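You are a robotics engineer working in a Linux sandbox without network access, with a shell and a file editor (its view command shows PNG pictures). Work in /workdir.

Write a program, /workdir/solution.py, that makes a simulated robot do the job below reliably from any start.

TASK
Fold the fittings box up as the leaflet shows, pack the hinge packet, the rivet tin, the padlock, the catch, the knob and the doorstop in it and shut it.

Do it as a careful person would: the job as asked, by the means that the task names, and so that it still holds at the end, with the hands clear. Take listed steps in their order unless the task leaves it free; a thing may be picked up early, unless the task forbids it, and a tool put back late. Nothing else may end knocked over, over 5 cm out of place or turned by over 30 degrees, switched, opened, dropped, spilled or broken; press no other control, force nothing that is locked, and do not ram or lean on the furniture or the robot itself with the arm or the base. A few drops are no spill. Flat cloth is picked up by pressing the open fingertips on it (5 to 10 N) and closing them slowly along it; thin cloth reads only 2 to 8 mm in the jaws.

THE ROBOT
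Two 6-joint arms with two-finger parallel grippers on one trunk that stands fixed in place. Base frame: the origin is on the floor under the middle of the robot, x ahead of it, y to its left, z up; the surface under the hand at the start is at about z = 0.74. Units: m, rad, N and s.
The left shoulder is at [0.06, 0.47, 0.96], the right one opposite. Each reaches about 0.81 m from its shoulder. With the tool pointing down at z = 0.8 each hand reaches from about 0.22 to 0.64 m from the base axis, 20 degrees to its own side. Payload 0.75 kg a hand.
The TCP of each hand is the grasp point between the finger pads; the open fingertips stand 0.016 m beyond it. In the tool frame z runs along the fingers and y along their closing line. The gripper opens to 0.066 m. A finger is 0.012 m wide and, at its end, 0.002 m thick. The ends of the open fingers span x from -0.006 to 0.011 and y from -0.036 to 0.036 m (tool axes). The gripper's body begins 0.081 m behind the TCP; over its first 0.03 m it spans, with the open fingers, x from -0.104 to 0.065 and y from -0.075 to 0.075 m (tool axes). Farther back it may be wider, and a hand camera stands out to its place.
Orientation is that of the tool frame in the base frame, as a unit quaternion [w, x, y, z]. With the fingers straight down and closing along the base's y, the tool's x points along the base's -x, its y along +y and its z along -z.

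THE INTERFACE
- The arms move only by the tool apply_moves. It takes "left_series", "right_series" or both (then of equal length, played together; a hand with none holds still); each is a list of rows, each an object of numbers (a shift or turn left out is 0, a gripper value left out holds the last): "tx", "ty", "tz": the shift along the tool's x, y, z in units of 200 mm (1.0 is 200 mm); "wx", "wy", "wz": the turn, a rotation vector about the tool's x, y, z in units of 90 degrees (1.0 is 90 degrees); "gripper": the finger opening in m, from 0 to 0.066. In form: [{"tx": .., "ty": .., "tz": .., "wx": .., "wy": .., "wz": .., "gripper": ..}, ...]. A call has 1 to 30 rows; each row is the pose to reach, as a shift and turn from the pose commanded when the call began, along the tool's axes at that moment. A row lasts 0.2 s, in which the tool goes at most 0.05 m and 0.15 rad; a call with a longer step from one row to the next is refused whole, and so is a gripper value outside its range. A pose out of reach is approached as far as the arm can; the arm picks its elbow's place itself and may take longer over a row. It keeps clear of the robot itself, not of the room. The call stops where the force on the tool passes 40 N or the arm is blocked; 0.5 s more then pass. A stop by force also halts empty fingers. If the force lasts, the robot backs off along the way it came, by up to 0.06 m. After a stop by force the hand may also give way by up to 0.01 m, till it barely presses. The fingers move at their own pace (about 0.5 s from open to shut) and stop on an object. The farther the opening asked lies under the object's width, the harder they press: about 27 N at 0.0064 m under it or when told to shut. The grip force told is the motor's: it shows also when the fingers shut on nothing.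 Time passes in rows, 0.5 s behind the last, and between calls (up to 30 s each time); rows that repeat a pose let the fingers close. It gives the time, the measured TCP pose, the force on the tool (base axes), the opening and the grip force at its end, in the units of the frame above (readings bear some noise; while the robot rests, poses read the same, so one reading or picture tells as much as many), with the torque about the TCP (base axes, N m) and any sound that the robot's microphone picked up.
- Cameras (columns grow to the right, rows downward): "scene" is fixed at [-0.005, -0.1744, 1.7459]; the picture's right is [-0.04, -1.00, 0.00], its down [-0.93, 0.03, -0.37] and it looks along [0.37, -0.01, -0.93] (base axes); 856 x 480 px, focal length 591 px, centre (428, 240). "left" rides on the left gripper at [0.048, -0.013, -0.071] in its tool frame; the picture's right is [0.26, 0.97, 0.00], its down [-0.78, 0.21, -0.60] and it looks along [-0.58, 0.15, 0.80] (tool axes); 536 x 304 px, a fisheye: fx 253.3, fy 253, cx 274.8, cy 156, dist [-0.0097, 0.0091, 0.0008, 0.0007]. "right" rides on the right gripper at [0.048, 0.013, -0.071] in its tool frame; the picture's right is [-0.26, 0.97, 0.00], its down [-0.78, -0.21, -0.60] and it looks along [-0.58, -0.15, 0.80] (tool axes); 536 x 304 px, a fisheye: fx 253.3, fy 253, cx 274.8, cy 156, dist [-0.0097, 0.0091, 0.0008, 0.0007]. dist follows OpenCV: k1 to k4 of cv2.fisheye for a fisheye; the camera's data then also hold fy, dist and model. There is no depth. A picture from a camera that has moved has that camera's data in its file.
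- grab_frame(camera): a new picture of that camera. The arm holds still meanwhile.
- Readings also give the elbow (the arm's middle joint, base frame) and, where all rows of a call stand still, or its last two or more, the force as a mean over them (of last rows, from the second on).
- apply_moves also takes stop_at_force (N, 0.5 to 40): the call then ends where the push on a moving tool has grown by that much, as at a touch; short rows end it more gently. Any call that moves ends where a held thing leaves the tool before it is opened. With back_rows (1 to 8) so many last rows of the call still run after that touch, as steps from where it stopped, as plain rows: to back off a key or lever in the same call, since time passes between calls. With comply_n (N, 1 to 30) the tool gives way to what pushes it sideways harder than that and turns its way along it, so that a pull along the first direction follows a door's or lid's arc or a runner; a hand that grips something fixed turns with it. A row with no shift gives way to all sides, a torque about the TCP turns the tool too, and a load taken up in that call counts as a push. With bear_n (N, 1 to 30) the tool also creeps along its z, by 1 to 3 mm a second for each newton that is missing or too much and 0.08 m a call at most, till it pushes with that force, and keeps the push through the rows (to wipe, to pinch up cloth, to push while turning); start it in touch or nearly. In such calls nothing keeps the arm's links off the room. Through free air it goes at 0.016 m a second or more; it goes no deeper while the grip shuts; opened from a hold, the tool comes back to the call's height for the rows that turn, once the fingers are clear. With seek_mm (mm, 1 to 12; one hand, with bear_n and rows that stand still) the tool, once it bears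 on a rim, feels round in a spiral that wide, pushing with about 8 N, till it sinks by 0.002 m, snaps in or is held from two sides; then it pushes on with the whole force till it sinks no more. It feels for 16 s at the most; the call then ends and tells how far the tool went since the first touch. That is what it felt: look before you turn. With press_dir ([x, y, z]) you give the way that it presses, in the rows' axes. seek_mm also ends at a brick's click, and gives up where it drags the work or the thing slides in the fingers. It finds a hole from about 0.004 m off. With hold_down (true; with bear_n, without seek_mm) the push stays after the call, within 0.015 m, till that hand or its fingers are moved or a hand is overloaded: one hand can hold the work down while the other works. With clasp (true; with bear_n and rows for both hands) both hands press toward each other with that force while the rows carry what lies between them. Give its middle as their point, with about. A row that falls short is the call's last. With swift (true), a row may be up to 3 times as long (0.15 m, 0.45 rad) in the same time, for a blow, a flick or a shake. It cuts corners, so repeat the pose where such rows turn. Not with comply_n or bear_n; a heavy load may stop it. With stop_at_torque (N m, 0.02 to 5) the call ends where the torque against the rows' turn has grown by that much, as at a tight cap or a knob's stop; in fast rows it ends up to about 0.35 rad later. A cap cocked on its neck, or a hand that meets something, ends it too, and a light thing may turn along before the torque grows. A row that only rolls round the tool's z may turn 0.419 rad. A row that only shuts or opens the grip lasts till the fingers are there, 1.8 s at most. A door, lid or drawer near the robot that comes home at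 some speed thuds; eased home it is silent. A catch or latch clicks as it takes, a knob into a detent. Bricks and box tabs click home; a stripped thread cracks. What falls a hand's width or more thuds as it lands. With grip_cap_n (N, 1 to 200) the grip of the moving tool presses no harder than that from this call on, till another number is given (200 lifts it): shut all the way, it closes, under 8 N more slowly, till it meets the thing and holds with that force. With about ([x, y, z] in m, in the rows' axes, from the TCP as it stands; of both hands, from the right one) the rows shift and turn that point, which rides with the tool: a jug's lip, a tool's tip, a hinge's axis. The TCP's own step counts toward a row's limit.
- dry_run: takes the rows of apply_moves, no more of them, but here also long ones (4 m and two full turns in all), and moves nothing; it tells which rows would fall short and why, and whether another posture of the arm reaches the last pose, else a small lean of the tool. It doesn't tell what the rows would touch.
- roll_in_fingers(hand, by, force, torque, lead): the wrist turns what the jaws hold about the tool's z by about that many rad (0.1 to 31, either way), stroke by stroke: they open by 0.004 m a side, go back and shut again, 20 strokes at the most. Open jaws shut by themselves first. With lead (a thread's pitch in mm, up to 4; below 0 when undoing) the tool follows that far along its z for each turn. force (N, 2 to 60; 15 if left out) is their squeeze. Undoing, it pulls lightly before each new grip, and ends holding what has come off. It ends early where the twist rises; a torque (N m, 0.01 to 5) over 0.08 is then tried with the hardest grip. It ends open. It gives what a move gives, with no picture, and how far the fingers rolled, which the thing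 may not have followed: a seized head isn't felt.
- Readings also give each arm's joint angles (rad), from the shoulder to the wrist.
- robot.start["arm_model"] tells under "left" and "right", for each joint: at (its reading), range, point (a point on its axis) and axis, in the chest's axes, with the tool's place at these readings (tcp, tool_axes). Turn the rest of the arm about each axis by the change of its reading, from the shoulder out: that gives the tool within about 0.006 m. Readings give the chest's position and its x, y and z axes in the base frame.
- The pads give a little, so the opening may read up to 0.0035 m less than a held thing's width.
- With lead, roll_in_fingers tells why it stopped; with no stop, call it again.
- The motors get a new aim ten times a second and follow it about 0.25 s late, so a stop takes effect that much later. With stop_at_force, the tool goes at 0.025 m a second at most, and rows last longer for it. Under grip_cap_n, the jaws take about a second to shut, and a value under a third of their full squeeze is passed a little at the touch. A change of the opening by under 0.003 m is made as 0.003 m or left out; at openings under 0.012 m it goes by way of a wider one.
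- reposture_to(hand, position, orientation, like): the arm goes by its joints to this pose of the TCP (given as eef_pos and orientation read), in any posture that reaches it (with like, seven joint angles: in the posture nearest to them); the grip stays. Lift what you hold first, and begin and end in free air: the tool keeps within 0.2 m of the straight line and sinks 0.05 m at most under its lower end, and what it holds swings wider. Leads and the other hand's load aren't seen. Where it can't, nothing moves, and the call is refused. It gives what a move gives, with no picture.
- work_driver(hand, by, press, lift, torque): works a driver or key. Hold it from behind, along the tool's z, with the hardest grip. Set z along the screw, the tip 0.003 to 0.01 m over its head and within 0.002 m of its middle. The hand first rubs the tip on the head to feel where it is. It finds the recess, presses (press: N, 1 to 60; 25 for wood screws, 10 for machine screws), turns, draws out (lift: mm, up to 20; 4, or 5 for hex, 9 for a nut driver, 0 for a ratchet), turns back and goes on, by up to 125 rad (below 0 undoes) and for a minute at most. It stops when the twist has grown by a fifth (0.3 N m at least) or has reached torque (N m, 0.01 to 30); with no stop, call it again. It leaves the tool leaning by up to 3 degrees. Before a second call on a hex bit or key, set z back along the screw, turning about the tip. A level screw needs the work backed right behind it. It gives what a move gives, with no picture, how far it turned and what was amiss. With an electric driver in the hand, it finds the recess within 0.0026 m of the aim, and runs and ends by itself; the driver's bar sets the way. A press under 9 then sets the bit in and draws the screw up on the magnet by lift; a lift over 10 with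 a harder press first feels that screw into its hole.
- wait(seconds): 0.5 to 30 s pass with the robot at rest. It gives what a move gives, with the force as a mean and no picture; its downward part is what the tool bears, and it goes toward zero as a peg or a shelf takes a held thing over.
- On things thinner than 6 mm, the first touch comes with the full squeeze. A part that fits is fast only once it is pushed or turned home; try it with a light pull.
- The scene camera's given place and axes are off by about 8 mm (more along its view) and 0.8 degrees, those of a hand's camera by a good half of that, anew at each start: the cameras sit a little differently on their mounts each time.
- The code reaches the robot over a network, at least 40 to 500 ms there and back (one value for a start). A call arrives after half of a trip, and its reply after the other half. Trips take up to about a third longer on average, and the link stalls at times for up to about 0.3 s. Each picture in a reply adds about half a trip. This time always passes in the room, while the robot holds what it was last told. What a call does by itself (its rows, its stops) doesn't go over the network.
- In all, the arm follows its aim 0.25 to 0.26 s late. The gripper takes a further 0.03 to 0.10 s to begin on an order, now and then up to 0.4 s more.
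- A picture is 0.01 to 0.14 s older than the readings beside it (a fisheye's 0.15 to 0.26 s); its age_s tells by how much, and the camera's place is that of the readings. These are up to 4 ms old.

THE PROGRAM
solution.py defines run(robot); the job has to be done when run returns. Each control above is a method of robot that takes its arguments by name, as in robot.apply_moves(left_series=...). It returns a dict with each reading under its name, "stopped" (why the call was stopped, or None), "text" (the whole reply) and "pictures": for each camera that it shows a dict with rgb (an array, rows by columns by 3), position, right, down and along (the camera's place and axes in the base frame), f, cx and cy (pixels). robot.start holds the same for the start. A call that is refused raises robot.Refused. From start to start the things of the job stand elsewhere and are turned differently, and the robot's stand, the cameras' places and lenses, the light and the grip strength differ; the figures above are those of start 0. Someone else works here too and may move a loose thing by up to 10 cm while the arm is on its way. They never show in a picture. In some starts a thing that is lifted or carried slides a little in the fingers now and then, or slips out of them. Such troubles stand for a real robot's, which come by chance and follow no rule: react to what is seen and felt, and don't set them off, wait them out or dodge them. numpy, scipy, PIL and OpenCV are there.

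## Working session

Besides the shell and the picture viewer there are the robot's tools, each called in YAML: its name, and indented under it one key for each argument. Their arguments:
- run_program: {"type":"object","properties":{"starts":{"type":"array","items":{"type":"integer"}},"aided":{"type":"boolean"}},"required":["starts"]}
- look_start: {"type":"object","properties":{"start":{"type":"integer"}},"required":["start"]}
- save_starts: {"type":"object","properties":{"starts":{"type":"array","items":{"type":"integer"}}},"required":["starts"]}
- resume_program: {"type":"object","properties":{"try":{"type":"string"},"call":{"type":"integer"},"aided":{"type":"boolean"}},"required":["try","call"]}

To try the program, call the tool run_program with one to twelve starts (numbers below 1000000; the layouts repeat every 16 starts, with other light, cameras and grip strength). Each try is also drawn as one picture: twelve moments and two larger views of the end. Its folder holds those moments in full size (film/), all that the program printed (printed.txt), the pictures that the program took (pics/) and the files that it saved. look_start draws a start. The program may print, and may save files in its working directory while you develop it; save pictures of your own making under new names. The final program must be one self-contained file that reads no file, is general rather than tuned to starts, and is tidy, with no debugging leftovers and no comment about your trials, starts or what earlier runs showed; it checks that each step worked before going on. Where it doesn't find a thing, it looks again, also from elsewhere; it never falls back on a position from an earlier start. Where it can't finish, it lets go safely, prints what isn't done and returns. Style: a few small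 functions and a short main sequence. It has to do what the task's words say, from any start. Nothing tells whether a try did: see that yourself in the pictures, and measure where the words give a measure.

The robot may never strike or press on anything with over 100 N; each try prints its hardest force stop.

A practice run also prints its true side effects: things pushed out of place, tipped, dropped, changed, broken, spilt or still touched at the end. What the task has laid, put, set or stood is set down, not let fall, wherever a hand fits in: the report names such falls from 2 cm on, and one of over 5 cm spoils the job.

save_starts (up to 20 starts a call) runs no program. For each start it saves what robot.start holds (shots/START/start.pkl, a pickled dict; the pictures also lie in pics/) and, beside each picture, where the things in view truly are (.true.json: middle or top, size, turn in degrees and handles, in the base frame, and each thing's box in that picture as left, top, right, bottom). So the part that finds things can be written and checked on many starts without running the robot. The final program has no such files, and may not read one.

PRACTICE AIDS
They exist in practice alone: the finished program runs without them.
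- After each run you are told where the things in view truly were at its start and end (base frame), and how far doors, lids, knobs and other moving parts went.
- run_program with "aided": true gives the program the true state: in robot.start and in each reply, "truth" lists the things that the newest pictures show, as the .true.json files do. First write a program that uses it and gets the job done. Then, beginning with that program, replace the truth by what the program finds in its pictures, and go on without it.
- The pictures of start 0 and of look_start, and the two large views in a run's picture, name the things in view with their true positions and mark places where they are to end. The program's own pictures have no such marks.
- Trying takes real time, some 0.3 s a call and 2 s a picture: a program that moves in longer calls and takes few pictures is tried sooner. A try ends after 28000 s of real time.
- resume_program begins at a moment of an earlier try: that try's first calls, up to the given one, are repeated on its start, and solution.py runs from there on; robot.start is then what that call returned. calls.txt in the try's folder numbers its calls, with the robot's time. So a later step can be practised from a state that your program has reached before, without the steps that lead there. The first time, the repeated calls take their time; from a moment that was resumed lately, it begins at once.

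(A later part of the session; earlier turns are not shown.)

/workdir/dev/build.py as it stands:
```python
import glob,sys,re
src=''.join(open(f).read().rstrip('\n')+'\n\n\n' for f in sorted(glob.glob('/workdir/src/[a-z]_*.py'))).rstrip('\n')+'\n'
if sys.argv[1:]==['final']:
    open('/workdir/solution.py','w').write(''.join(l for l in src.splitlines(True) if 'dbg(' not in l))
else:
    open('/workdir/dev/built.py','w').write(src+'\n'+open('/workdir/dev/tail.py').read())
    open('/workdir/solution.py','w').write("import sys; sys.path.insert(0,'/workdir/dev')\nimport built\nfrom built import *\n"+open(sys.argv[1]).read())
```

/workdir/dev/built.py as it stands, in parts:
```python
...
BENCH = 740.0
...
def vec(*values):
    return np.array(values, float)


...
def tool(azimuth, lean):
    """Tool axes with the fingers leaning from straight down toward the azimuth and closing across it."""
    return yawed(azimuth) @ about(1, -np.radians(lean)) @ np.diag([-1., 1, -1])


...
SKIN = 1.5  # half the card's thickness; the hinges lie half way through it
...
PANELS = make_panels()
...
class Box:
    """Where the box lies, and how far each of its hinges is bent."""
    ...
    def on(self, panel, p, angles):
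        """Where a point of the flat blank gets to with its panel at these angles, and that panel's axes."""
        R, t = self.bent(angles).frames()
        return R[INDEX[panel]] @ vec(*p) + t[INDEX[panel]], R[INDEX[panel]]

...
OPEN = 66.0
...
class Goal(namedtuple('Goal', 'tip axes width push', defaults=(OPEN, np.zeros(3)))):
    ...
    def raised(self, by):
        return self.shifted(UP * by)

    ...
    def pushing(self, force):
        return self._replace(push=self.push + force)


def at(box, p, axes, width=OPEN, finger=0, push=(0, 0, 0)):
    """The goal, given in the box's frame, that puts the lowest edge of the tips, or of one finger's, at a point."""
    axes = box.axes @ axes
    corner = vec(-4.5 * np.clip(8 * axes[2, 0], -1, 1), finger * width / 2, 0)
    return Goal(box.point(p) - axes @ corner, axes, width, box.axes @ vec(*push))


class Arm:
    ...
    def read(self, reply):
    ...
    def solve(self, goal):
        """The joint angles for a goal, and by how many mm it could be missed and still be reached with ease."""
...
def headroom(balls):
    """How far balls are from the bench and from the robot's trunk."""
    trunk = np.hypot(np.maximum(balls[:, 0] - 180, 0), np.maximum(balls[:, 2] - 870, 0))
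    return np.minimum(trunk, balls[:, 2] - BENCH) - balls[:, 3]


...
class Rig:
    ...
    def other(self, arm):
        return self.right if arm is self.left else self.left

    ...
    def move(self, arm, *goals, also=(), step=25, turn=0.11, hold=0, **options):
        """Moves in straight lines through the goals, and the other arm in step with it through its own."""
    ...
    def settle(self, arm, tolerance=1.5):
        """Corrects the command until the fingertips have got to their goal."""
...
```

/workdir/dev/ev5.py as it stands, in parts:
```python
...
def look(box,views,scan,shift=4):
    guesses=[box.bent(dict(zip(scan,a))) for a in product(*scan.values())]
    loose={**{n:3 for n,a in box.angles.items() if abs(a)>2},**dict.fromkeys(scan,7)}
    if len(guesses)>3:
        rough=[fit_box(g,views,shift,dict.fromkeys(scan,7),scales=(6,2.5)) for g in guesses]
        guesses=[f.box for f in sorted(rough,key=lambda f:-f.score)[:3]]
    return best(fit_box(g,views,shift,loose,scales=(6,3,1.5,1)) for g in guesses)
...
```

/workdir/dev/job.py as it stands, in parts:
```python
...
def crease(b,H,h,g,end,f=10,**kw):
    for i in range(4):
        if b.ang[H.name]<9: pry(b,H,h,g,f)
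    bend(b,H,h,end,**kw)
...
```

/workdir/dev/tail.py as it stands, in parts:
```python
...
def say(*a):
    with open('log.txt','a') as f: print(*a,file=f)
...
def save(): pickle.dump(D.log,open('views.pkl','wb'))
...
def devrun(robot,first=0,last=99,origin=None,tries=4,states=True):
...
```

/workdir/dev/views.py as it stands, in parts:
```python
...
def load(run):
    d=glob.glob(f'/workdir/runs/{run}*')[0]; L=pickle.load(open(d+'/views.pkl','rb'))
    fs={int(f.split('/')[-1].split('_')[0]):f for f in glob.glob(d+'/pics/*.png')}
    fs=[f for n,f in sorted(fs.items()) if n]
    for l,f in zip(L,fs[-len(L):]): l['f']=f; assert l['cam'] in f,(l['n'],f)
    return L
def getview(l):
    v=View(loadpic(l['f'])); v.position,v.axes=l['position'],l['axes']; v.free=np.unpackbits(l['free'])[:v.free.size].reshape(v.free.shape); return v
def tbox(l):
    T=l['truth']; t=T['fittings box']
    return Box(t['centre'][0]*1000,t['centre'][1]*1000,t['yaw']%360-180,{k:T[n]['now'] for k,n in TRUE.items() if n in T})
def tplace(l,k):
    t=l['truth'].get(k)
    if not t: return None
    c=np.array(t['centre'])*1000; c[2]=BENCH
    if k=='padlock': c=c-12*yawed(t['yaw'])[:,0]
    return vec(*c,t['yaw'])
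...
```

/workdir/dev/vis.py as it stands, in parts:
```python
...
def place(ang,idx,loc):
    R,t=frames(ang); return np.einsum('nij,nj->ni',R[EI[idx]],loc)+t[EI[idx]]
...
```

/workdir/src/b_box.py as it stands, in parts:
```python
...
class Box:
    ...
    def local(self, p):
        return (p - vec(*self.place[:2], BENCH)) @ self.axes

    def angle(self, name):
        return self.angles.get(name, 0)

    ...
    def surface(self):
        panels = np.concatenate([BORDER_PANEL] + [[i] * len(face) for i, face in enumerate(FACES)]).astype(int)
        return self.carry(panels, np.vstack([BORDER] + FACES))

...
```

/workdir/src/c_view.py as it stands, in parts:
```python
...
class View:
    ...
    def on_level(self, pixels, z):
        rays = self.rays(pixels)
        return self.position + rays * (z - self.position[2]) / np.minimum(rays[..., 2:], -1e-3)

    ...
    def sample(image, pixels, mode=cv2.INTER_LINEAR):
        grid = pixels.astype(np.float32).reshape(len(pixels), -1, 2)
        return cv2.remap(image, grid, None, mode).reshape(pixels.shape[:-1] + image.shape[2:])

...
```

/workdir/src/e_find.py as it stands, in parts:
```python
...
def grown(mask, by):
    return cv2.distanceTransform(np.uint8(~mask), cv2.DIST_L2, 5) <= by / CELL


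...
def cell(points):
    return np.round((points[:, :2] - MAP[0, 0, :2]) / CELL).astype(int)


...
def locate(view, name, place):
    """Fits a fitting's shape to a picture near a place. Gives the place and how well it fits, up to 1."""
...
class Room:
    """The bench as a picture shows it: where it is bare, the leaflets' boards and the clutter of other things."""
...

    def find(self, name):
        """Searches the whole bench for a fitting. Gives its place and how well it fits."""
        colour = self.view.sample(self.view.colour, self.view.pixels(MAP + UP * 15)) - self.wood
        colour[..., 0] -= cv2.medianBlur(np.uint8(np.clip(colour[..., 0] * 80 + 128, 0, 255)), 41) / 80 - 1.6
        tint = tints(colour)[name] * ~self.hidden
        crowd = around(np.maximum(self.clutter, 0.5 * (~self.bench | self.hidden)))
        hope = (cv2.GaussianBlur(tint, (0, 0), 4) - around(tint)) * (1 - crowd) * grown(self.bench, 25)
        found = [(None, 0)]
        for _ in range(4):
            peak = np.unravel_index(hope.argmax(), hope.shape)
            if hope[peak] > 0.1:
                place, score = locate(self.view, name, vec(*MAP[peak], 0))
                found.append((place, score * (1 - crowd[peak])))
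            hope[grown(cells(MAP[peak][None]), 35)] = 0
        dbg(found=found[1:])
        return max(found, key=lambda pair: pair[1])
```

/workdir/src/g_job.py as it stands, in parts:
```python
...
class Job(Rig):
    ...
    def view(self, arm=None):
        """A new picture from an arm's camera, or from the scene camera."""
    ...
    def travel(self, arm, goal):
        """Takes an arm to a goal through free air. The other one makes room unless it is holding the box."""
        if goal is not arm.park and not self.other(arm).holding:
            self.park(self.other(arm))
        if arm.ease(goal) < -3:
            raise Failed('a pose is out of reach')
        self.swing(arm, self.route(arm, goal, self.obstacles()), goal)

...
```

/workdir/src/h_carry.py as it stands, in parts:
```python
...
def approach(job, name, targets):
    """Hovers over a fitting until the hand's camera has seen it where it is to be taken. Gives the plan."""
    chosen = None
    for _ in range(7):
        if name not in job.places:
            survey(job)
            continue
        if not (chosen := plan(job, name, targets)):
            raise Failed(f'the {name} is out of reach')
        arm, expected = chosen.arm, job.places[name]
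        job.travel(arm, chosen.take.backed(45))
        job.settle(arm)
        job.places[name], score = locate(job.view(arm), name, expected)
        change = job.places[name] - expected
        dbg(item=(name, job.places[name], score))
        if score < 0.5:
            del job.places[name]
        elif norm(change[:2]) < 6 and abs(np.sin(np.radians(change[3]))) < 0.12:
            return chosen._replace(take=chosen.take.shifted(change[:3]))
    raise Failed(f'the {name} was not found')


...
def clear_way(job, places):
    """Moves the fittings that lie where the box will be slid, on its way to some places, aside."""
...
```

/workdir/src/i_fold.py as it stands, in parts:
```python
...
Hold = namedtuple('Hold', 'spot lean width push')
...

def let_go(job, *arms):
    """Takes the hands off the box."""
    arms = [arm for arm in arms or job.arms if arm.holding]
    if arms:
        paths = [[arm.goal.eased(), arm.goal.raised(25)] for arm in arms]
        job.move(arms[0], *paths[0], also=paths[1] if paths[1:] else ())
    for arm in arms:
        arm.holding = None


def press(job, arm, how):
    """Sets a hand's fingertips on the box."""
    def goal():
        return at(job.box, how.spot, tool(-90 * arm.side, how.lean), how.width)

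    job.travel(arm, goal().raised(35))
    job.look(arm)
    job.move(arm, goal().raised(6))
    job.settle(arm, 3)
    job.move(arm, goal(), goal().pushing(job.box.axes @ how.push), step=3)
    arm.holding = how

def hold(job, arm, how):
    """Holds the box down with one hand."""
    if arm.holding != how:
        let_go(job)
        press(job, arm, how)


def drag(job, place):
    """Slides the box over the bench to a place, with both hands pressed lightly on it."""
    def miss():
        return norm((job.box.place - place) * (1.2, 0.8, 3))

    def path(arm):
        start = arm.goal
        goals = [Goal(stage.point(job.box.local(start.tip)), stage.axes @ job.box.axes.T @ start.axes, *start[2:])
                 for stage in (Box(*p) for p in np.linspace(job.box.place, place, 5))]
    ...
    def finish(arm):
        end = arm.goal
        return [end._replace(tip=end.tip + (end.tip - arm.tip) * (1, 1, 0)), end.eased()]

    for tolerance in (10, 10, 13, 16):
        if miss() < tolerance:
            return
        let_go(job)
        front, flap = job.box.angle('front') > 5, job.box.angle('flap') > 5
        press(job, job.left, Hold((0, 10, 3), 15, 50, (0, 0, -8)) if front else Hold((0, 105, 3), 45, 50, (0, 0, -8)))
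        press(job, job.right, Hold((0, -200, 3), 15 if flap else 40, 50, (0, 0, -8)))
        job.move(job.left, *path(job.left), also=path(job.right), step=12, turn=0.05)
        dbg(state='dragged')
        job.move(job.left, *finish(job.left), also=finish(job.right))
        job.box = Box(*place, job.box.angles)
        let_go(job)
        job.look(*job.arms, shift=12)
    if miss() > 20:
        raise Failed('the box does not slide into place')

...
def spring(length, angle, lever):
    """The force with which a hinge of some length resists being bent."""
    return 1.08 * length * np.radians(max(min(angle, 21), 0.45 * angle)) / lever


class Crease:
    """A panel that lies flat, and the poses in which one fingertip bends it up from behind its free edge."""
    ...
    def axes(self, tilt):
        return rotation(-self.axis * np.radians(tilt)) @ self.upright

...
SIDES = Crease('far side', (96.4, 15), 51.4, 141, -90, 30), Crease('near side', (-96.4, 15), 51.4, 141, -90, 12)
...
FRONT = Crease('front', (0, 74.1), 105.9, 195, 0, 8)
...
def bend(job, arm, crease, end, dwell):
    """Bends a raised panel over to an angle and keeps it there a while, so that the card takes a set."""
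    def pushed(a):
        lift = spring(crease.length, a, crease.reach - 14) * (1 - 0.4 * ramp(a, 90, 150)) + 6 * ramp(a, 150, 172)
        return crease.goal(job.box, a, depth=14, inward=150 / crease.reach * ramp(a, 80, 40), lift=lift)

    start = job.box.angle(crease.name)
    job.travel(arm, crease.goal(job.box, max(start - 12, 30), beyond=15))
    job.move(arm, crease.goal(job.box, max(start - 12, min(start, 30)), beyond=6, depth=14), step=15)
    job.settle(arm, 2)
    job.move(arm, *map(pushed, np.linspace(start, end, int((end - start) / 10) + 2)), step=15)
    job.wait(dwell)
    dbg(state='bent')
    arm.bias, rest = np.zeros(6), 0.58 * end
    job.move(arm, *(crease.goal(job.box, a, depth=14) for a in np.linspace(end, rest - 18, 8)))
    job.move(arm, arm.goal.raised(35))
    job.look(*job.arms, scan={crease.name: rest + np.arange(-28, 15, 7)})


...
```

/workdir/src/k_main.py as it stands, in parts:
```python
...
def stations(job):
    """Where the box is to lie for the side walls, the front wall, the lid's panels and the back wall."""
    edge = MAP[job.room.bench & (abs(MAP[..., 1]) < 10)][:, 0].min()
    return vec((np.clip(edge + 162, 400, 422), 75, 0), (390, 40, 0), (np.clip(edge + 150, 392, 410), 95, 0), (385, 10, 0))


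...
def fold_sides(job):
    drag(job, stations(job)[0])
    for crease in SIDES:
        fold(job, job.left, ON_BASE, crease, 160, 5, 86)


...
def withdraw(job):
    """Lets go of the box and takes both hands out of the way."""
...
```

```bash
cd /workdir && python3 - <<'E'
s=open('src/i_fold.py').read()
a=s.index('Hold = '); b=s.index('def let_go')
s=s[:a]+'''class Hold(namedtuple('Hold', 'spot azimuth lean width push', defaults=(90, 45, 40, (0, 0, -17)))):
    """How a hand presses on the box. At azimuth 90 its fingers lean toward the other arm."""

    def goal(self, box, arm):
        return at(box, self.spot, tool(-self.azimuth * arm.side, self.lean), self.width)


ON_BASE = Hold((0, -5, 3))
BEHIND_BASE = Hold((0, -55, 3), width=OPEN)
ON_LID = {u: Hold((u, -178, 3)) for u in (-30, 30)}
BY_LID_HINGE = Hold((0, -163, 3))
ON_FRONT_WALL = Hold((0, 69, 55), push=(0, -3, -17))


'''+s[b:]
s=s.replace('''    def goal():
        return at(job.box, how.spot, tool(-90 * arm.side, how.lean), how.width)

    job.travel(arm, goal().raised(35))
    job.look(arm)
    job.move(arm, goal().raised(6))
    job.settle(arm, 3)
    job.move(arm, goal(), goal().pushing(job.box.axes @ how.push), step=3)
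''','''    job.travel(arm, how.goal(job.box, arm).raised(35))
    job.look(arm)
    goal = how.goal(job.box, arm)
    job.move(arm, goal.raised(6))
    job.settle(arm, 3)
    job.move(arm, goal, goal.pushing(job.box.axes @ how.push), step=3)
''')
s=s.replace('''def drag(job, place):''','''def light_hold(job, arm, spots, place):
    """The hold on one of some spots that has the most reach and room both where the box is and at another place."""
    def spare(how, box):
        q, ease = arm.solve(how.goal(box, arm))
        balls, card = arm.balls(q, how.width), box.surface()
        distances = cKDTree(np.vstack([job.solids, card[card[:, 2] > BENCH + 6]])).query(balls[:, :3])[0]
        return min(ease, (distances - balls[:, 3]).min(), headroom(balls)[balls[:, 3] > 30].min(), 30)

    holds = [Hold((*spot, 3), azimuth, lean, 50, (0, 0, -8)) for spot in spots for azimuth in (90, 60) for lean in (15, 30, 45)]
    return max(holds, key=lambda how: min(spare(how, job.box), spare(how, Box(*place, job.box.angles))))


def drag(job, place):''')
a=s.index("        front, flap = job.box"); b=s.index("        job.move(job.left, *path")
s=s[:a]+'''        front = [(0, 105), (-50, 155)] if job.box.angle('front') < 5 else [(0, 10), (0, -30)]
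        for arm, spots in zip(job.arms, (front, [(0, -200), (-30, -230), (30, -230)])):
            press(job, arm, light_hold(job, arm, spots, place))
'''+s[b:]
s=s.replace("job.look(*job.arms, scan={crease.name: rest + np.arange(-28, 15, 7)})","ears = {name: (-5,) for name, panel in PANELS.items() if panel.parent == crease.name and 'ear' in name}\n    job.look(*job.arms, scan={crease.name: rest + np.arange(-28, 15, 7), **ears})")
open('src/i_fold.py','w').write(s)

s=open('src/e_find.py').read()
s=s.replace('''    def find(self, name):''','''    def crop(self, view):
        """Hides all that a view shows beside the bench."""
        points = view.on_level(np.indices(view.free.shape[::-1]).T.reshape(-1, 2), BENCH)
        spots = np.clip(cell(points)[:, ::-1], -9, 9999).reshape(*view.free.shape, 2)
        view.free &= view.sample(np.uint8(grown(self.bench, 8)), spots, cv2.INTER_NEAREST)
        return view

    def find(self, name):''')
open('src/e_find.py','w').write(s)
s=open('src/h_carry.py').read()
s=s.replace("locate(job.view(arm), name, expected)","locate(job.room.crop(job.view(arm)), name, expected)")
open('src/h_carry.py','w').write(s)
s=open('src/k_main.py').read()
s=s.replace("crease, 160, 5, 86)","crease, 151, 6, 79)")
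open('src/k_main.py','w').write(s)
E
cat > dev/t.py <<'E'
from views import *
L=load('062_start8'); S=[l for l in L if l['cam']=='scene' and l['n']<=41][-1]; room=Room(getview(S),Box(*S['fit'][0]))
for l in L:
    if l['n'] in(25,39,44,47):
        k='catch' if l['n']>30 else 'hinge packet'; v=getview(l); t=time.time(); room.crop(v); p,s=locate(v,k,l['places'][k]); print(p-tplace(l,k),s,time.time()-t)
E
python3 dev/t.py
cat > dev/m2.py <<'E'
def corner(arm,crease,box):
    c=vec(-4.5*np.clip(8*arm.axes[2,0],-1,1),crease.finger*arm.width/2,0); p=box.local(arm.tip+arm.axes@c)-crease.point
    return vec(p@crease.outward-crease.reach,p@crease.axis,p[2]+SKIN)
def trial(job,arm,crease,force=10,tilt=7,down=5,rows=1,lean=None,extra=0.2,top=19,pre=0):
    c=deepcopy(crease); c.axes=lambda t: Crease.axes(c,tilt)
    if lean is not None: c.upright=tool(np.degrees(np.arctan2(crease.upright[1,2],crease.upright[0,2])),lean)
    held=job.other(arm).goal
    def braced(a): return held.pushing(job.box.axes@c.outward*0.5*force*np.cos(np.radians(a)))
    job.travel(arm,c.goal(job.box,0,beyond=5).raised(8)); job.settle(arm,1); job.look(arm); box=job.box; t0=tbox()
    job.move(arm,c.goal(box,0,beyond=4).raised(3),c.goal(box,0,beyond=4,lift=-down),step=2); p0=corner(arm,c,box)
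    job.move(arm,c.goal(box,0,inward=force,lift=-down),also=[braced(0)],step=2); p1=corner(arm,c,box)
    if pre: job.move(arm,c.goal(box,0,inward=force,lift=0)); p1=corner(arm,c,box)
    A=np.linspace(0,top,rows+1)[1:]
    job.move(arm,*(c.goal(box,a,behind=1,inward=force,lift=spring(c.length,a,c.reach)+force*extra) for a in A),also=[braced(a) for a in A],step=30,hold=3); p2=corner(arm,c,box)
    job.view(arm); t=tbox(); a=t.angle(c.name)
    z=t.on({'front':'inner'}.get(c.name,c.name),(*(c.point+c.outward*c.reach)[:2],-SKIN),{})[0][2]
    say('TRIAL',c.name,dict(force=force,tilt=tilt,down=down,rows=rows,lean=lean,extra=extra,pre=pre),p0,p1,p2,f'angle {a:.1f} slip {p2[2]-p0[2]-z:.1f}',t.place-t0.place)
    job.move(arm,c.goal(box,top),c.goal(box,top,beyond=15),also=[held])
def run(robot):
    job=devrun(robot,0,0)
    try:
        clear_way(job,stations(job)[:1]); drag(job,stations(job)[0])
        V=[{},dict(force=6),dict(tilt=0),dict(tilt=20),dict(rows=5),dict(extra=0),dict(force=6,tilt=20,extra=0),dict(pre=1),dict(force=14),dict(lean=0)]
        for c,how,f in((SIDES[0],ON_BASE,None),(SIDES[1],ON_BASE,None),(FRONT,BEHIND_BASE,0.55)):
            drag(job,stations(job)[0]); hold(job,job.right,how)
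            for v in V:
                v=dict(v)
                if f: v['force']=v.get('force',10)*f
                if 'lean' in v and c is SIDES[0]: v['lean']=40
                try: trial(job,job.left,c,**v)
                except Failed as e: say('F',e); withdraw(job); hold(job,job.right,how)
    finally: save()
E
python3 dev/build.py dev/m2.py
```

```text
[-5. -3.  0. -1.] 0.9504467 0.047515153884887695
[-14.5  -4.    0.    9. ] 0.59856594 0.041754722595214844
[-17.5  -3.5   0.  182. ] 0.64426965 0.04106569290161133
[-17.   -5.5   0.  188. ] 0.53789556 0.0440671443939209
```

run_program:
  starts: [3,5,1]
  aided: true

```text
start 3: the program ran to its end; ended at 645 s after 443 calls; force stops 1, the hardest at 40 N; side effects: order box is still touched; picture: runs/063_start3/film.png
truly, at the start (base frame, m): fittings box middle [0.431, 0.046, 0.741], turned 175.0 degrees; hinge packet middle [0.342, -0.304, 0.75], turned -164.0 degrees; fittings box inside top [0.431, 0.045, 0.743], turned 175.0 degrees; rivet tin middle [0.45, -0.361, 0.75], turned 37.0 degrees; padlock middle [0.686, -0.288, 0.748], turned 63.0 degrees; catch middle [0.304, 0.286, 0.748], turned -53.0 degrees; knob middle [0.542, 0.375, 0.752], turned 35.0 degrees; doorstop middle [0.468, 0.294, 0.751], turned -63.0 degrees; fittings box right front ear middle [0.318, 0.157, 0.741], turned to -0.0 degrees (shut 90.0, open 0.0); fittings box inner wall middle [0.445, 0.203, 0.741], turned to -0.0 degrees (shut 90.0, open 0.0); fittings box wall top middle [0.442, 0.174, 0.741], turned to -0.0 degrees (shut 90.0, open 0.0); fittings box front wall middle [0.44, 0.146, 0.741], turned to -0.0 degrees (shut 90.0, open 0.0); fittings box right lid wing middle [0.302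, -0.14, 0.741], turned to 0.0 degrees (shut 90.0, open 0.0); fittings box lid middle [0.413, -0.147, 0.741], turned to 0.0 degrees (shut 90.0, open 0.0); fittings box right back ear middle [0.3, -0.041, 0.741], turned to 0.0 degrees (shut 90.0, open 0.0); fittings box right side middle [0.309, 0.058, 0.741], turned to 0.0 degrees (shut 90.0, open 0.0)
truly, at the end (base frame, m): fittings box middle [0.422, 0.072, 0.741], turned 177.0 degrees; hinge packet middle [0.342, -0.304, 0.75], turned -164.0 degrees; fittings box inside top [0.422, 0.071, 0.743], turned 177.0 degrees; rivet tin middle [0.45, -0.361, 0.75], turned 37.0 degrees; padlock middle [0.686, -0.288, 0.748], turned 63.0 degrees; catch middle [0.354, 0.343, 0.748], turned -44.0 degrees; knob middle [0.542, 0.375, 0.752], turned 35.0 degrees; doorstop middle [0.443, 0.347, 0.751], turned -63.0 degrees; fittings box back wall middle [0.417, -0.027, 0.742], turned to 0.4 degrees (shut 90.0, open 0.0); fittings box inner wall middle [0.431, 0.229, 0.742], turned to 0.4 degrees (shut 90.0, open 0.0); fittings box wall top middle [0.429, 0.201, 0.742], turned to 0.2 degrees (shut 90.0, open 0.0); fittings box front wall middle [0.428, 0.172, 0.742], turned to 0.1 degrees (shut 90.0, open 0.0); fittings box right back ear middle [0.301, -0.021, 0.757], turned to 0.3 degrees (shut 90.0, open 0.0); fittings box left back ear middle [0.538, -0.033, 0.748], turned to -0.0 degrees (shut 90.0, open 0.0); fittings box lid middle [0.412, -0.122, 0.742], turned to -0.4 degrees (shut 90.0, open 0.0); fittings box right side middle [0.306, 0.079, 0.757], turned to 36.9 degrees (shut 90.0, open 0.0)
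truly, parts that move: fittings box right front ear turns from 90 (shut) to 0 (open) degrees: -0 at the start, -0 to 0.1 on the way, 0 at the end; fittings box inner wall turns from 90 (shut) to 0 (open) degrees: -0 at the start, -0.3 to 9.8 on the way, 0.4 at the end; fittings box wall top turns from 90 (shut) to 0 (open) degrees: -0 at the start, -0.3 to 10.7 on the way, 0.2 at the end; fittings box front wall turns from 90 (shut) to 0 (open) degrees: -0 at the start, -0.1 to 13.9 on the way, 0.1 at the end; fittings box right lid wing turns from 90 (shut) to 0 (open) degrees: 0 at the start, 0 to 0.2 on the way, 0.2 at the end; fittings box lid turns from 90 (shut) to 0 (open) degrees: 0 at the start, -0.4 to 0.2 on the way, -0.4 at the end; fittings box right back ear turns from 90 (shut) to 0 (open) degrees: 0 at the start, 0 to 0.4 on the way, 0.3 at the end; fittings box right side turns from 90 (shut) to 0 (open) degrees: 0 at the start, 0 to 73 on the way, 36.9 at the end

start 5: the program crashed; ended at 514 s after 359 calls; force stops 0; side effects: order box right side is still touched; picture: runs/063_start5/film.png
truly, at the start (base frame, m): fittings box middle [0.464, -0.002, 0.741], turned -176.0 degrees; hinge packet middle [0.381, -0.353, 0.75], turned -104.0 degrees; fittings box inside top [0.465, -0.004, 0.743], turned -176.0 degrees; rivet tin middle [0.305, -0.367, 0.75], turned -108.0 degrees; padlock middle [0.607, -0.329, 0.748], turned 4.0 degrees; catch middle [0.686, 0.251, 0.748], turned 113.0 degrees; knob middle [0.532, 0.274, 0.752], turned -39.0 degrees; doorstop middle [0.324, 0.209, 0.751], turned 148.0 degrees; water tube middle [0.363, 0.735, 0.783], turned -90.0 degrees; electrode cap middle [0.351, 0.645, 0.752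], turned -90.0 degrees; flat hinge middle [0.331, 0.935, 0.759], turned -90.0 degrees; fittings box right lid wing middle [0.367, -0.207, 0.741], turned to 0.0 degrees (shut 90.0, open 0.0); fittings box right back ear middle [0.349, -0.11, 0.741], turned to 0.0 degrees (shut 90.0, open 0.0); fittings box right side middle [0.343, -0.011, 0.741], turned to 0.0 degrees (shut 90.0, open 0.0); fittings box lid middle [0.478, -0.196, 0.741], turned to 0.0 degrees (shut 90.0, open 0.0); fittings box back wall middle [0.471, -0.102, 0.741], turned to -0.0 degrees (shut 90.0, open 0.0)
truly, at the end (base frame, m): fittings box middle [0.548, 0.14, 0.778], turned 168.0 degrees; hinge packet middle [0.483, -0.388, 0.75], turned -89.0 degrees; fittings box inside top [0.547, 0.138, 0.78], turned 168.0 degrees; rivet tin middle [0.305, -0.367, 0.75], turned -108.0 degrees; padlock middle [0.699, -0.374, 0.748], turned 2.0 degrees; knob middle [0.53, 0.328, 0.752], turned -39.0 degrees; doorstop middle [0.3, 0.327, 0.751], turned 148.0 degrees; fittings box right side middle [0.434, 0.163, 0.774], turned to 41.5 degrees (shut 90.0, open 0.0); fittings box right front ear middle [0.453, 0.261, 0.779], turned to 0.0 degrees (shut 90.0, open 0.0); fittings box right back ear middle [0.414, 0.066, 0.768], turned to 0.5 degrees (shut 90.0, open 0.0); fittings box front wall middle [0.568, 0.238, 0.784], turned to 0.0 degrees (shut 90.0, open 0.0); fittings box wall top middle [0.574, 0.266, 0.786], turned to 0.3 degrees (shut 90.0, open 0.0); fittings box back wall middle [0.528, 0.042, 0.773], turned to 0.2 degrees (shut 90.0, open 0.0); fittings box inner wall middle [0.579, 0.294, 0.787], turned to -0.0 degrees (shut 90.0, open 0.0); fittings box right lid wing middle [0.402, -0.03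, 0.748], turned to 0.2 degrees (shut 90.0, open 0.0); fittings box left side middle [0.663, 0.115, 0.808], turned to 15.3 degrees (shut 90.0, open 0.0)
truly, parts that move: fittings box right lid wing turns from 90 (shut) to 0 (open) degrees: 0 at the start, 0 to 0.2 on the way, 0.2 at the end; fittings box right back ear turns from 90 (shut) to 0 (open) degrees: 0 at the start, 0 to 0.6 on the way, 0.5 at the end; fittings box right side turns from 90 (shut) to 0 (open) degrees: 0 at the start, 0 to 72.1 on the way, 41.5 at the end; fittings box lid turns from 90 (shut) to 0 (open) degrees: 0 at the start, -0.1 to 0 on the way, 0 at the end; fittings box back wall turns from 90 (shut) to 0 (open) degrees: -0 at the start, -0.1 to 0.2 on the way, 0.2 at the end; fittings box inner wall turns from 90 (shut) to 0 (open) degrees: -0 at the start, -0 to -0 on the way, -0 at the end; fittings box wall top turns from 90 (shut) to 0 (open) degrees: -0 at the start, -0 to 0.4 on the way, 0.3 at the end; fittings box front wall turns from 90 (shut) to 0 (open) degrees: -0 at the start, -0.1 to 0.7 on the way, 0 at the end
Traceback (most recent call last):
  File "solution.py", line 28, in run
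    drag(job,stations(job)[0]); hold(job,job.right,how)
    ~~~~^^^^^^^^^^^^^^^^^^^^^^
  File "/workdir/dev/built.py", line 1229, in drag
    press(job, arm, light_hold(job, arm, spots, place))
    ~~~~~^^^^^^^^^^^^^^^^^^^^^^^^^^^^^^^^^^^^^^^^^^^^^^
  File "/workdir/dev/built.py", line 1181, in press
    job.look(arm)
    ~~~~~~~~^^^^^
  File "/workdir/dev/built.py", line 949, in look
    raise Failed('the box is not where it was expected')
built.Failed: the box is not where it was expected

start 1: the program ran to its end; ended at 659 s after 447 calls; force stops 0; side effects: order box is still touched; picture: runs/063_start1/film.png
truly, at the start (base frame, m): fittings box middle [0.39, 0.049, 0.741], turned 178.0 degrees; hinge packet middle [0.348, -0.34, 0.75], turned -32.0 degrees; fittings box inside top [0.389, 0.048, 0.743], turned 178.0 degrees; rivet tin middle [0.555, -0.208, 0.75], turned 45.0 degrees; padlock middle [0.691, -0.293, 0.748], turned -155.0 degrees; catch middle [0.415, 0.367, 0.748], turned 116.0 degrees; knob middle [0.294, 0.367, 0.752], turned 133.0 degrees; doorstop middle [0.579, 0.17, 0.751], turned -27.0 degrees; fittings box wall top middle [0.393, 0.178, 0.741], turned to -0.0 degrees (shut 90.0, open 0.0); fittings box inner wall middle [0.394, 0.206, 0.741], turned to -0.0 degrees (shut 90.0, open 0.0); fittings box front wall middle [0.392, 0.149, 0.741], turned to -0.0 degrees (shut 90.0, open 0.0); fittings box right front ear middle [0.27, 0.153, 0.741], turned to -0.0 degrees (shut 90.0, open 0.0); fittings box left front ear middle [0.514, 0.146, 0.741], turned to -0.0 degrees (shut 90.0, open 0.0); fittings box right side middle [0.267, 0.053, 0.741], turned to 0.0 degrees (shut 90.0, open 0.0); die spring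 middle [0.326, -0.882, 0.762], turned -90.0 degrees; fittings box left side middle [0.512, 0.046, 0.741], turned to 0.0 degrees (shut 90.0, open 0.0)
truly, at the end (base frame, m): fittings box middle [0.425, 0.081, 0.741], turned 178.0 degrees; fittings box inside top [0.425, 0.079, 0.743], turned 178.0 degrees; rivet tin middle [0.558, -0.272, 0.75], turned 45.0 degrees; padlock middle [0.691, -0.293, 0.748], turned -155.0 degrees; catch middle [0.415, 0.367, 0.748], turned 116.0 degrees; knob middle [0.294, 0.367, 0.752], turned 133.0 degrees; doorstop middle [0.589, 0.275, 0.751], turned -27.0 degrees; fittings box back wall middle [0.422, -0.019, 0.742], turned to 0.4 degrees (shut 90.0, open 0.0); fittings box inner wall middle [0.429, 0.238, 0.742], turned to 0.1 degrees (shut 90.0, open 0.0); fittings box wall top middle [0.428, 0.209, 0.742], turned to -0.0 degrees (shut 90.0, open 0.0); fittings box front wall middle [0.428, 0.18, 0.742], turned to 0.3 degrees (shut 90.0, open 0.0); fittings box right back ear middle [0.306, -0.016, 0.757], turned to 0.3 degrees (shut 90.0, open 0.0); fittings box left back ear middle [0.542, -0.022, 0.751], turned to -0.1 degrees (shut 90.0, open 0.0); fittings box right side middle [0.308, 0.084, 0.757], turned to 37.0 degrees (shut 90.0, open 0.0); fittings box lid middle [0.42, -0.114, 0.742], turned to -0.4 degrees (shut 90.0, open 0.0); fittings box left side middle [0.545, 0.077, 0.752], turned to 23.2 degrees (shut 90.0, open 0.0)
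truly, parts that move: fittings box wall top turns from 90 (shut) to 0 (open) degrees: -0 at the start, -0.2 to 13.5 on the way, -0 at the end; fittings box inner wall turns from 90 (shut) to 0 (open) degrees: -0 at the start, -0.3 to 12.7 on the way, 0.1 at the end; fittings box front wall turns from 90 (shut) to 0 (open) degrees: -0 at the start, -0.1 to 12.5 on the way, 0.3 at the end; fittings box right front ear turns from 90 (shut) to 0 (open) degrees: -0 at the start, -0 to 0.4 on the way, 0.3 at the end; fittings box left front ear turns from 90 (shut) to 0 (open) degrees: -0 at the start, -0.1 to 0.1 on the way, -0.1 at the end; fittings box right side turns from 90 (shut) to 0 (open) degrees: 0 at the start, 0 to 73.7 on the way, 37 at the end; fittings box left side turns from 90 (shut) to 0 (open) degrees: 0 at the start, 0 to 39.6 on the way, 23.2 at the end; fittings box back wall turns from 90 (shut) to 0 (open) degrees: -0 at the start, -0.1 to 0.4 on the way, 0.4 at the end
```

```bash
cd /workdir; for r in 3 1 5; do grep -e TRIAL -e '^F ' -e '!!' -e route runs/063_start$r/log.txt | sed -e "s/'force': //;s/'tilt': /t/;s/'down': 5, //;s/'rows': /r/;s/'lean': None, //;s/'extra': /x/;s/'pre': /p/;s/TRIAL //;s/  */ /g;s/ side//" | cut -c1-150 | head -$([ $r = 5 ] && echo 14 || echo 34); echo; done
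```

```text
far {10, t7, r1, x0.2, p0} [ 5.6 -4.2 -0.6] [-2.6 -5.1 0. ] [-7. -8.7 16.5] angle 18.7 slip 0.5 [-2. 2. 1.]
far {6, t7, r1, x0.2, p0} [ 4.2 -3.2 -0.7] [-2.8 -4. -0.1] [-5.5 -4.1 15.4] angle 21.0 slip -2.4 [-1. 0. 0.]
far {10, t0, r1, x0.2, p0} [ 5. -2.2 2.3] [-3.8 -2.8 1.2] [-9.3 -3.8 19.9] angle 27.2 slip -6.1 [0. 1. 0.]
F a pose is out of reach
far {10, t7, r5, x0.2, p0} [ 1.7 -0.5 -0.5] [-6.8 -2.8 0.1] [-12.2 -2.3 16.2] angle 28.3 slip -7.8 [-1. 1. 1.]
far {10, t7, r1, x0, p0} [ 2.6 -0.3 -0.5] [-7.4 -5.3 -0.1] [-12.1 -5.6 13.5] angle 26.9 slip -9.4 [-1. 2. 1.]
F a pose is out of reach
far {10, t7, r1, x0.2, p1} [ 3.4 1.5 -0.7] [-7.7 0.8 2.3] [-14.1 1.1 17.5] angle 33.0 slip -10.1 [0. 0. 0.]
far {14, t7, r1, x0.2, p0} [ 2.9 -1.2 -0.6] [-7.1 -2.8 -0. ] [-17.3 -3.8 19.4] angle 37.7 slip -11.7 [0. 1. 1.]
far {10, t7, r1, 'lean': 40, x0.2, p0} [ 0.9 -1.6 -0.5] [-8.5 -3.2 -0. ] [-17.8 -3.4 11.6] angle 29.4 slip -13.4 [1. 0. 0.]
 !! 211 stopped in row 2 (right hand): the force on the tool passed its limit at 40 N (the readings are from after the stop); the commanded pose is no
F stopped in row 2 (right hand): the force on the tool passed its limit at 40 N (the readings are from after the stop); the commanded pose is now the 
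near {6, t7, r1, x0.2, p0} [4.5 0.1 0.5] [0. 0.2 0.3] [-3.1 0.4 16.8] angle 19.7 slip -1.1 [0. 0. 0.]
near {10, t0, r1, x0.2, p0} [3.6 0.3 2.3] [-2.5 -0.9 -0. ] [-6.1 -0.7 17. ] angle 22.0 slip -4.6 [ 1. -2. 0.]
near {10, t20, r1, x0.2, p0} [3.7 0.5 0.7] [-1.4 2.1 0.9] [-6.3 2.4 18.3] angle 26.6 slip -5.6 [1. 0. 0.]
near {10, t7, r5, x0.2, p0} [ 4.9 -2.2 0.4] [-0.6 -2.4 0.3] [-7.8 -3.4 18.2] angle 30.6 slip -8.6 [ 0. -2. 0.]
near {10, t7, r1, x0, p0} [4.8 1.1 0.1] [-2.4 0.3 0.2] [-10.3 0.3 18.8] angle 34.5 slip -10.7 [0. 1. 0.]
near {6, t20, r1, x0, p0} [5.3 2.6 0.9] [2.5 2.1 0.9] [-11.4 6. 17.2] angle 35.5 slip -13.8 [0. 0. 0.]
near {10, t7, r1, x0.2, p1} [4.6 0.7 0.4] [-4.9 1. 0.5] [-18.9 -0.4 21.3] angle 46.6 slip -16.9 [0. 0. 0.]
near {14, t7, r1, x0.2, p0} [3.8 0. 0.2] [-6.5 1.3 0.2] [-37.8 4.5 28.1] angle 71.4 slip -21.8 [ 1. -1. -1.]
near {10, t7, r1, 'lean': 0, x0.2, p0} [3.3 0.1 0.1] [-27.3 6.7 0.6] [-34. 10.8 15.9] angle 73.0 slip -34.4 [0. 0. 0.]
front {5.5, t7, r1, x0.2, p0} [ 5.2 -1.6 -1.3] [-1.1 -3.1 -1.1] [-25.6 -6.6 40.9] angle 0.4 slip 41.7 [0. 0. 0.]
front {3.3000000000000003, t7, r1, x0.2, p0} [ 4.2 -1.2 -1.3] [ 2.9 -1. -1.1] [-19.1 -1.3 38. ] angle -0.0 slip 39.2 [0. 0. 0.]
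front {5.5, t0, r1, x0.2, p0} [ 3.4 -4.1 0.7] [-1. -2.6 0.1] [-29. -7.4 37. ] angle 0.3 slip 33.9 [ 0. -1. 0.]
front {5.5, t20, r1, x0.2, p0} [ 3.8 -0.7 -0.8] [-1.5 -1.4 -0.6] [-10.2 -1.8 37.8] angle 13.9 slip -2.1 [0. 0. 0.]
front {5.5, t7, r5, x0.2, p0} [ 6.1 -2.5 -1.3] [ 0.6 -3. -1. ] [-9.3 -1.8 36.7] angle 12.1 slip -0.7 [0. 0. 0.]
front {5.5, t7, r1, x0, p0} [ 6.5 -1.8 -1.4] [ 1.9 -1.1 -1. ] [-7. -1.1 33.8] angle 11.4 slip 0.3 [1. 0. 0.]
front {3.3000000000000003, t20, r1, x0, p0} [ 3.6 -2.1 -0.9] [ 2.5 -1.5 -0.6] [-16.1 -3.5 39. ] angle -0.1 slip 38.3 [0. 0. 0.]
front {5.5, t7, r1, x0.2, p1} [ 4.4 0.6 -1.4] [-1.3 0.4 -0.9] [-8.4 1. 35.4] angle 12.3 slip -0.8 [ 0. 0. -1.]
front {7.700000000000001, t7, r1, x0.2, p0} [ 3.7 0.7 -1.5] [-1.3 0.6 -1.2] [-35. -9.3 39.2] angle 0.6 slip 40.1 [0. 0. 0.]
front {5.5, t7, r1, 'lean': 0, x0.2, p0} [ 4. -1. -1.4] [-0.4 -1. -1.2] [-7.6 -0.2 34.3] angle 9.9 slip -0.0 [0. 0. 0.]

far {10, t7, r1, x0.2, p0} [ 5.3 -4. 1.1] [-1.6 -6.7 1.1] [ -5.5 -10. 16.7] angle 18.3 slip -0.6 [-2. 2. 1.]
far {6, t7, r1, x0.2, p0} [ 4.9 -3.2 1.1] [-1.5 -4.5 0.9] [-5.9 -4.3 20.5] angle 26.0 slip -3.3 [0. 0. 0.]
far {10, t0, r1, x0.2, p0} [ 3. -2.5 3.2] [-4.5 -4.5 1.7] [-10.4 -4.3 19.2] angle 29.1 slip -9.1 [-1. 1. 1.]
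F a pose is out of reach
far {10, t7, r5, x0.2, p0} [ 2.3 -2.3 0.8] [-6.6 -4.6 2.1] [-13.1 -4.2 18.5] angle 32.4 slip -10.1 [-1. 1. 1.]
far {10, t7, r1, x0, p0} [2.7 0.7 0.9] [-5.3 -1.9 1. ] [-12.2 -3.4 15.7] angle 31.7 slip -12.4 [-1. 0. 0.]
F a pose is out of reach
far {10, t7, r1, x0.2, p1} [ 3.7 -0.8 0.8] [-7. -1.5 2.6] [-12.4 -1.1 15.4] angle 32.3 slip -13.1 [0. 0. 0.]
far {14, t7, r1, x0.2, p0} [ 3.3 -2.4 1. ] [-6.6 -5.1 1. ] [-16.5 -4.6 19.4] angle 39.6 slip -14.8 [0. 1. 1.]
far {10, t7, r1, 'lean': 40, x0.2, p0} [-0.1 0.4 1.5] [-10.2 -1.8 1.2] [-28.1 3.9 9.3] angle 39.4 slip -25.1 [0. 0. 0.]
near {10, t7, r1, x0.2, p0} [ 4.1 2.8 -1.3] [ 2.7 1.7 -1.1] [-1.5 -0.3 10.6] angle 14.0 slip -0.5 [ 0. -3. 0.]
near {6, t7, r1, x0.2, p0} [ 4.5 2.4 -1.2] [-2.1 3.5 -0.8] [-27. 6.9 23.7] angle 0.0 slip 25.0 [1. 0. 0.]
near {10, t0, r1, x0.2, p0} [3.2 0.5 0.9] [-1.6 0.4 -0.5] [-3.7 0.1 13.6] angle 16.7 slip -2.2 [0. 0. 0.]
near {10, t20, r1, x0.2, p0} [ 3. 1. -0.9] [-1.7 1.6 -0.5] [-4.7 1.1 17.9] angle 23.0 slip -1.4 [1. 0. 0.]
near {10, t7, r5, x0.2, p0} [ 6.7 -0.2 -1.2] [-2. -0.9 -0.7] [-8.2 -2.1 18.7] angle 29.9 slip -5.9 [ 0. -1. 0.]
near {10, t7, r1, x0, p0} [ 5.4 2.2 -1.3] [-1.4 0.6 -0.8] [-9.1 0.4 18.7] angle 35.0 slip -9.7 [ 0. -1. 0.]
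near {6, t20, r1, x0, p0} [ 2.5 0.9 -0.9] [ 2.7 0.1 -0.8] [-11.1 4.6 14.3] angle 33.8 slip -13.6 [1. 0. 0.]
near {10, t7, r1, x0.2, p1} [ 3.4 2.4 -1.4] [-5. 0.8 -1. ] [-15.6 0.5 19.3] angle 41.8 slip -13.9 [0. 0. 0.]
near {14, t7, r1, x0.2, p0} [ 3.6 3.2 -1.4] [-7.2 2.8 -0.2] [-38.2 5.5 26.1] angle 69.6 slip -21.7 [ 2. -1. -1.]
near {10, t7, r1, 'lean': 0, x0.2, p0} [ 4.7 0.4 -1.5] [-16.5 4.4 -0.3] [-34.6 12.1 14.1] angle 73.7 slip -34.8 [0. 0. 0.]
front {5.5, t7, r1, x0.2, p0} [ 4.7 -1.7 -0.1] [ 3.3 -1.3 -0.3] [-7.4 -0.6 34.5] angle 9.7 slip -0.4 [0. 0. 0.]
front {3.3000000000000003, t7, r1, x0.2, p0} [ 4. -0. -0.1] [ 0.4 0.2 -0.1] [-7.5 0.4 36.9] angle 12.5 slip -0.7 [1. 0. 0.]
front {5.5, t0, r1, x0.2, p0} [ 4.3 -2.2 1.9] [ 0.3 -1.3 0.8] [-28.6 -6.9 35.5] angle -0.0 slip 32.6 [0. 0. 0.]
front {5.5, t20, r1, x0.2, p0} [ 4.9 -0.4 0.8] [5. 0.8 0.6] [-7.7 -0.4 35.2] angle 9.6 slip -0.3 [0. 0. 0.]
front {5.5, t7, r5, x0.2, p0} [ 6.9 -1.6 0. ] [ 6.2 -0.4 -0.4] [-26.6 -4.7 38.3] angle -0.0 slip 38.2 [0. 0. 0.]
front {5.5, t7, r1, x0, p0} [ 4.8 -2.7 -0.1] [ 5. -1.9 -0.2] [-26.2 -8.7 36.1] angle 0.2 slip 35.9 [0. 0. 0.]
front {3.3000000000000003, t20, r1, x0, p0} [ 5.8 -1.3 0.7] [ 5.8 -0.3 0.4] [-16.2 -3.5 39.4] angle 0.5 slip 37.6 [0. 0. 0.]
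front {5.5, t7, r1, x0.2, p1} [ 5.7 -2.7 -0. ] [ 0.1 -1.6 -0.1] [-7.8 -0.9 35.9] angle 11.2 slip -0.8 [1. 0. 0.]
front {7.700000000000001, t7, r1, x0.2, p0} [ 5.3 -1.1 0. ] [ 3.8 -0.9 -0.2] [-9. -1.4 35.9] angle 8.0 slip -1.0 [0. 0. 0.]
front {5.5, t7, r1, 'lean': 0, x0.2, p0} [5.3 0.2 0.1] [ 0.6 1.3 -0.1] [-8.3 1.5 35.9] angle 9.8 slip -1.4 [0. 0. 0.]

far {10, t7, r1, x0.2, p0} [ 4.9 -3. 1.2] [-4.3 -6.2 1.6] [-7.4 -7.6 17.5] angle 18.8 slip -0.3 [-2. 1. 1.]
far {6, t7, r1, x0.2, p0} [2.9 1.5 1.3] [-3.3 -1.1 1.5] [-7.2 -2.2 17.4] angle 22.2 slip -3.4 [-1. 1. 0.]
far {10, t0, r1, x0.2, p0} [3.4 0.9 3.5] [-3.9 -0.4 2.5] [-8.6 -2.1 18.5] angle 24.6 slip -6.6 [-1. 1. 1.]
F a pose is out of reach
far {10, t7, r5, x0.2, p0} [ 3.9 -2.4 1.2] [-6. -3.7 1.7] [-10.9 -3.9 17.2] angle 26.2 slip -6.8 [0. 0. 0.]
far {10, t7, r1, x0, p0} [2.9 0.6 1.2] [-5.8 -2.9 1.4] [-10.6 -4.2 15.1] angle 25.9 slip -8.8 [-1. 1. 1.]
F a pose is out of reach
far {10, t7, r1, x0.2, p1} [ 3.5 -2.9 1.5] [-7.7 -5.1 4.1] [-12.8 -5.2 17.2] angle 29.5 slip -9.8 [0. 0. 0.]
far {14, t7, r1, x0.2, p0} [ 5.2 -1.2 1.4] [-6.2 -2.2 1.7] [-13.9 -3.3 18.4] angle 32.5 slip -10.8 [0. 0. 1.]
far {10, t7, r1, 'lean': 40, x0.2, p0} [ 5.3 -1.9 1.7] [-6.6 -4.1 1.7] [-15.1 -4.2 14. ] angle 28.2 slip -12.2 [2. 0. 0.]
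near {10, t7, r1, x0.2, p0} [5.9 1.1 0.1] [ 1.1 -0.4 0.1] [-0.8 -0.9 13.3] angle 15.4 slip -0.5 [-1. -2. 0.]
near {6, t7, r1, x0.2, p0} [ 4.2 1.8 -0. ] [1.4 0.6 0.2] [-25.8 7.7 22. ] angle 0.4 slip 21.7 [0. 0. 0.]
near {10, t0, r1, x0.2, p0} [4.5 0.4 2.2] [-1.2 -1. 0.7] [-3.1 -1.2 14. ] angle 15.7 slip -2.2 [ 0. -1. 0.]
near {10, t20, r1, x0.2, p0} [4.9 1.5 0.7] [-0.9 2.3 0.7] [-3.7 2.3 17.7] angle 21.1 slip -1.7 [0. 0. 0.]
```

```bash
cd /workdir && grep -v TRIAL runs/063_start3/log.txt | awk '$1>185 && $1<222 || /!!/' | cut -c1-200; grep -v TRIAL runs/063_start5/log.txt | tail -12 | cut -c1-200; grep TRIAL runs/063_start5/log.txt | tail -3
```

```text
190 t325 look r press 0.48 [400  75   3] [-4.3  1.6 -0.1] fs=0/16
194 t330 state dragged [409  72   0] fs=16 l[ -3 102   3]e[-2  0 -1]w51 r[  -6 -196    3]e[-4 -3 -1]w50
199 t333 look lr drag 0.46 [407  73   0] [-3.7  0.2 -0.5] fs=0/16
202 t341 look r press 0.47 [407  74  -1] [-4.1  0.7 -0.6] fs=0/16
209 t353 look l trial 0.52 [408  71  -1] [-3.3 -1.8 -0.6] fs=0/16
   !! 211 stopped in row 2 (right hand): the force on the tool passed its limit at 40 N (the readings are from after the stop); the commanded pose is now the measured one
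219 t380 look r press 0.47 [404  73   0] [-3.8  0.7 -0.3] fs=0/16
255 t401 look r press 0.46 [419  75   0] [-0.4 -8.5 -1. ] fs=0/14
264 t414 look l trial 0.52 [418  72   0] [-0.8 -9.6 -0.8] fs=0/14
273 t422 look l trial 0.52 [417  70   0] [ -0.8 -10.2  -0.6] fs=0/14
283 t432 look l trial 0.55 [417  70   0] [-2.1 -9.6 -0.5] fs=0/14
292 t441 look l trial 0.52 [418  70   0] [-0.9 -9.3 -0.7] fs=0/14
300 t448 look l trial 0.51 [418  69   0] [ -2.3 -11.3  -0.8] fs=0/14
309 t458 look l trial 0.50 [418  69   0] [ -1.7 -10.2  -0.9] fs=0/14 ns=0/7
319 t468 look l trial 0.46 [422  70   0] [ 0.7 -9.2 -0.9] fs=0/14 ns=0/9
329 t478 look l trial 0.48 [420  68   0] [ -0.5 -10.5  -0.9] fs=0/14 ns=0/10
340 t488 look l trial 0.48 [421  69   0] [ -1.2 -10.   -1. ] fs=0/14 ns=0/12
350 t497 look l trial 0.25 [433  70   0] [  8.6 -10.   -1.3] fs=0/14 ns=0/32
359 t514 look l press 0.06 [406  60   2] [-141.9  -79.5   13.6] fs=0/14 ns=0/42
TRIAL near side {'force': 10, 'tilt': 7, 'down': 5, 'rows': 1, 'lean': None, 'extra': 0.2, 'pre': 1} [ 6.   2.2 -0.1] [-1.9  0.7 -0.1] [-8.6  0.4 18.7] angle 32.3 slip -9.0 [0. 0. 0.]
TRIAL near side {'force': 14, 'tilt': 7, 'down': 5, 'rows': 1, 'lean': None, 'extra': 0.2, 'pre': 0} [ 4.7  1.3 -0. ] [-4.   1.5  0.2] [-37.1   4.4  26.5] angle 67.4 slip -21.9 [ 1. -1.  0.]
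TRIAL near side {'force': 10, 'tilt': 7, 'down': 5, 'rows': 1, 'lean': 0, 'extra': 0.2, 'pre': 0} [ 5.3  2.2 -0.4] [-19.    4.8   0. ] [-33.3  11.9  16.1] angle 72.1 slip -33.4 [0. 0. 0.]
```

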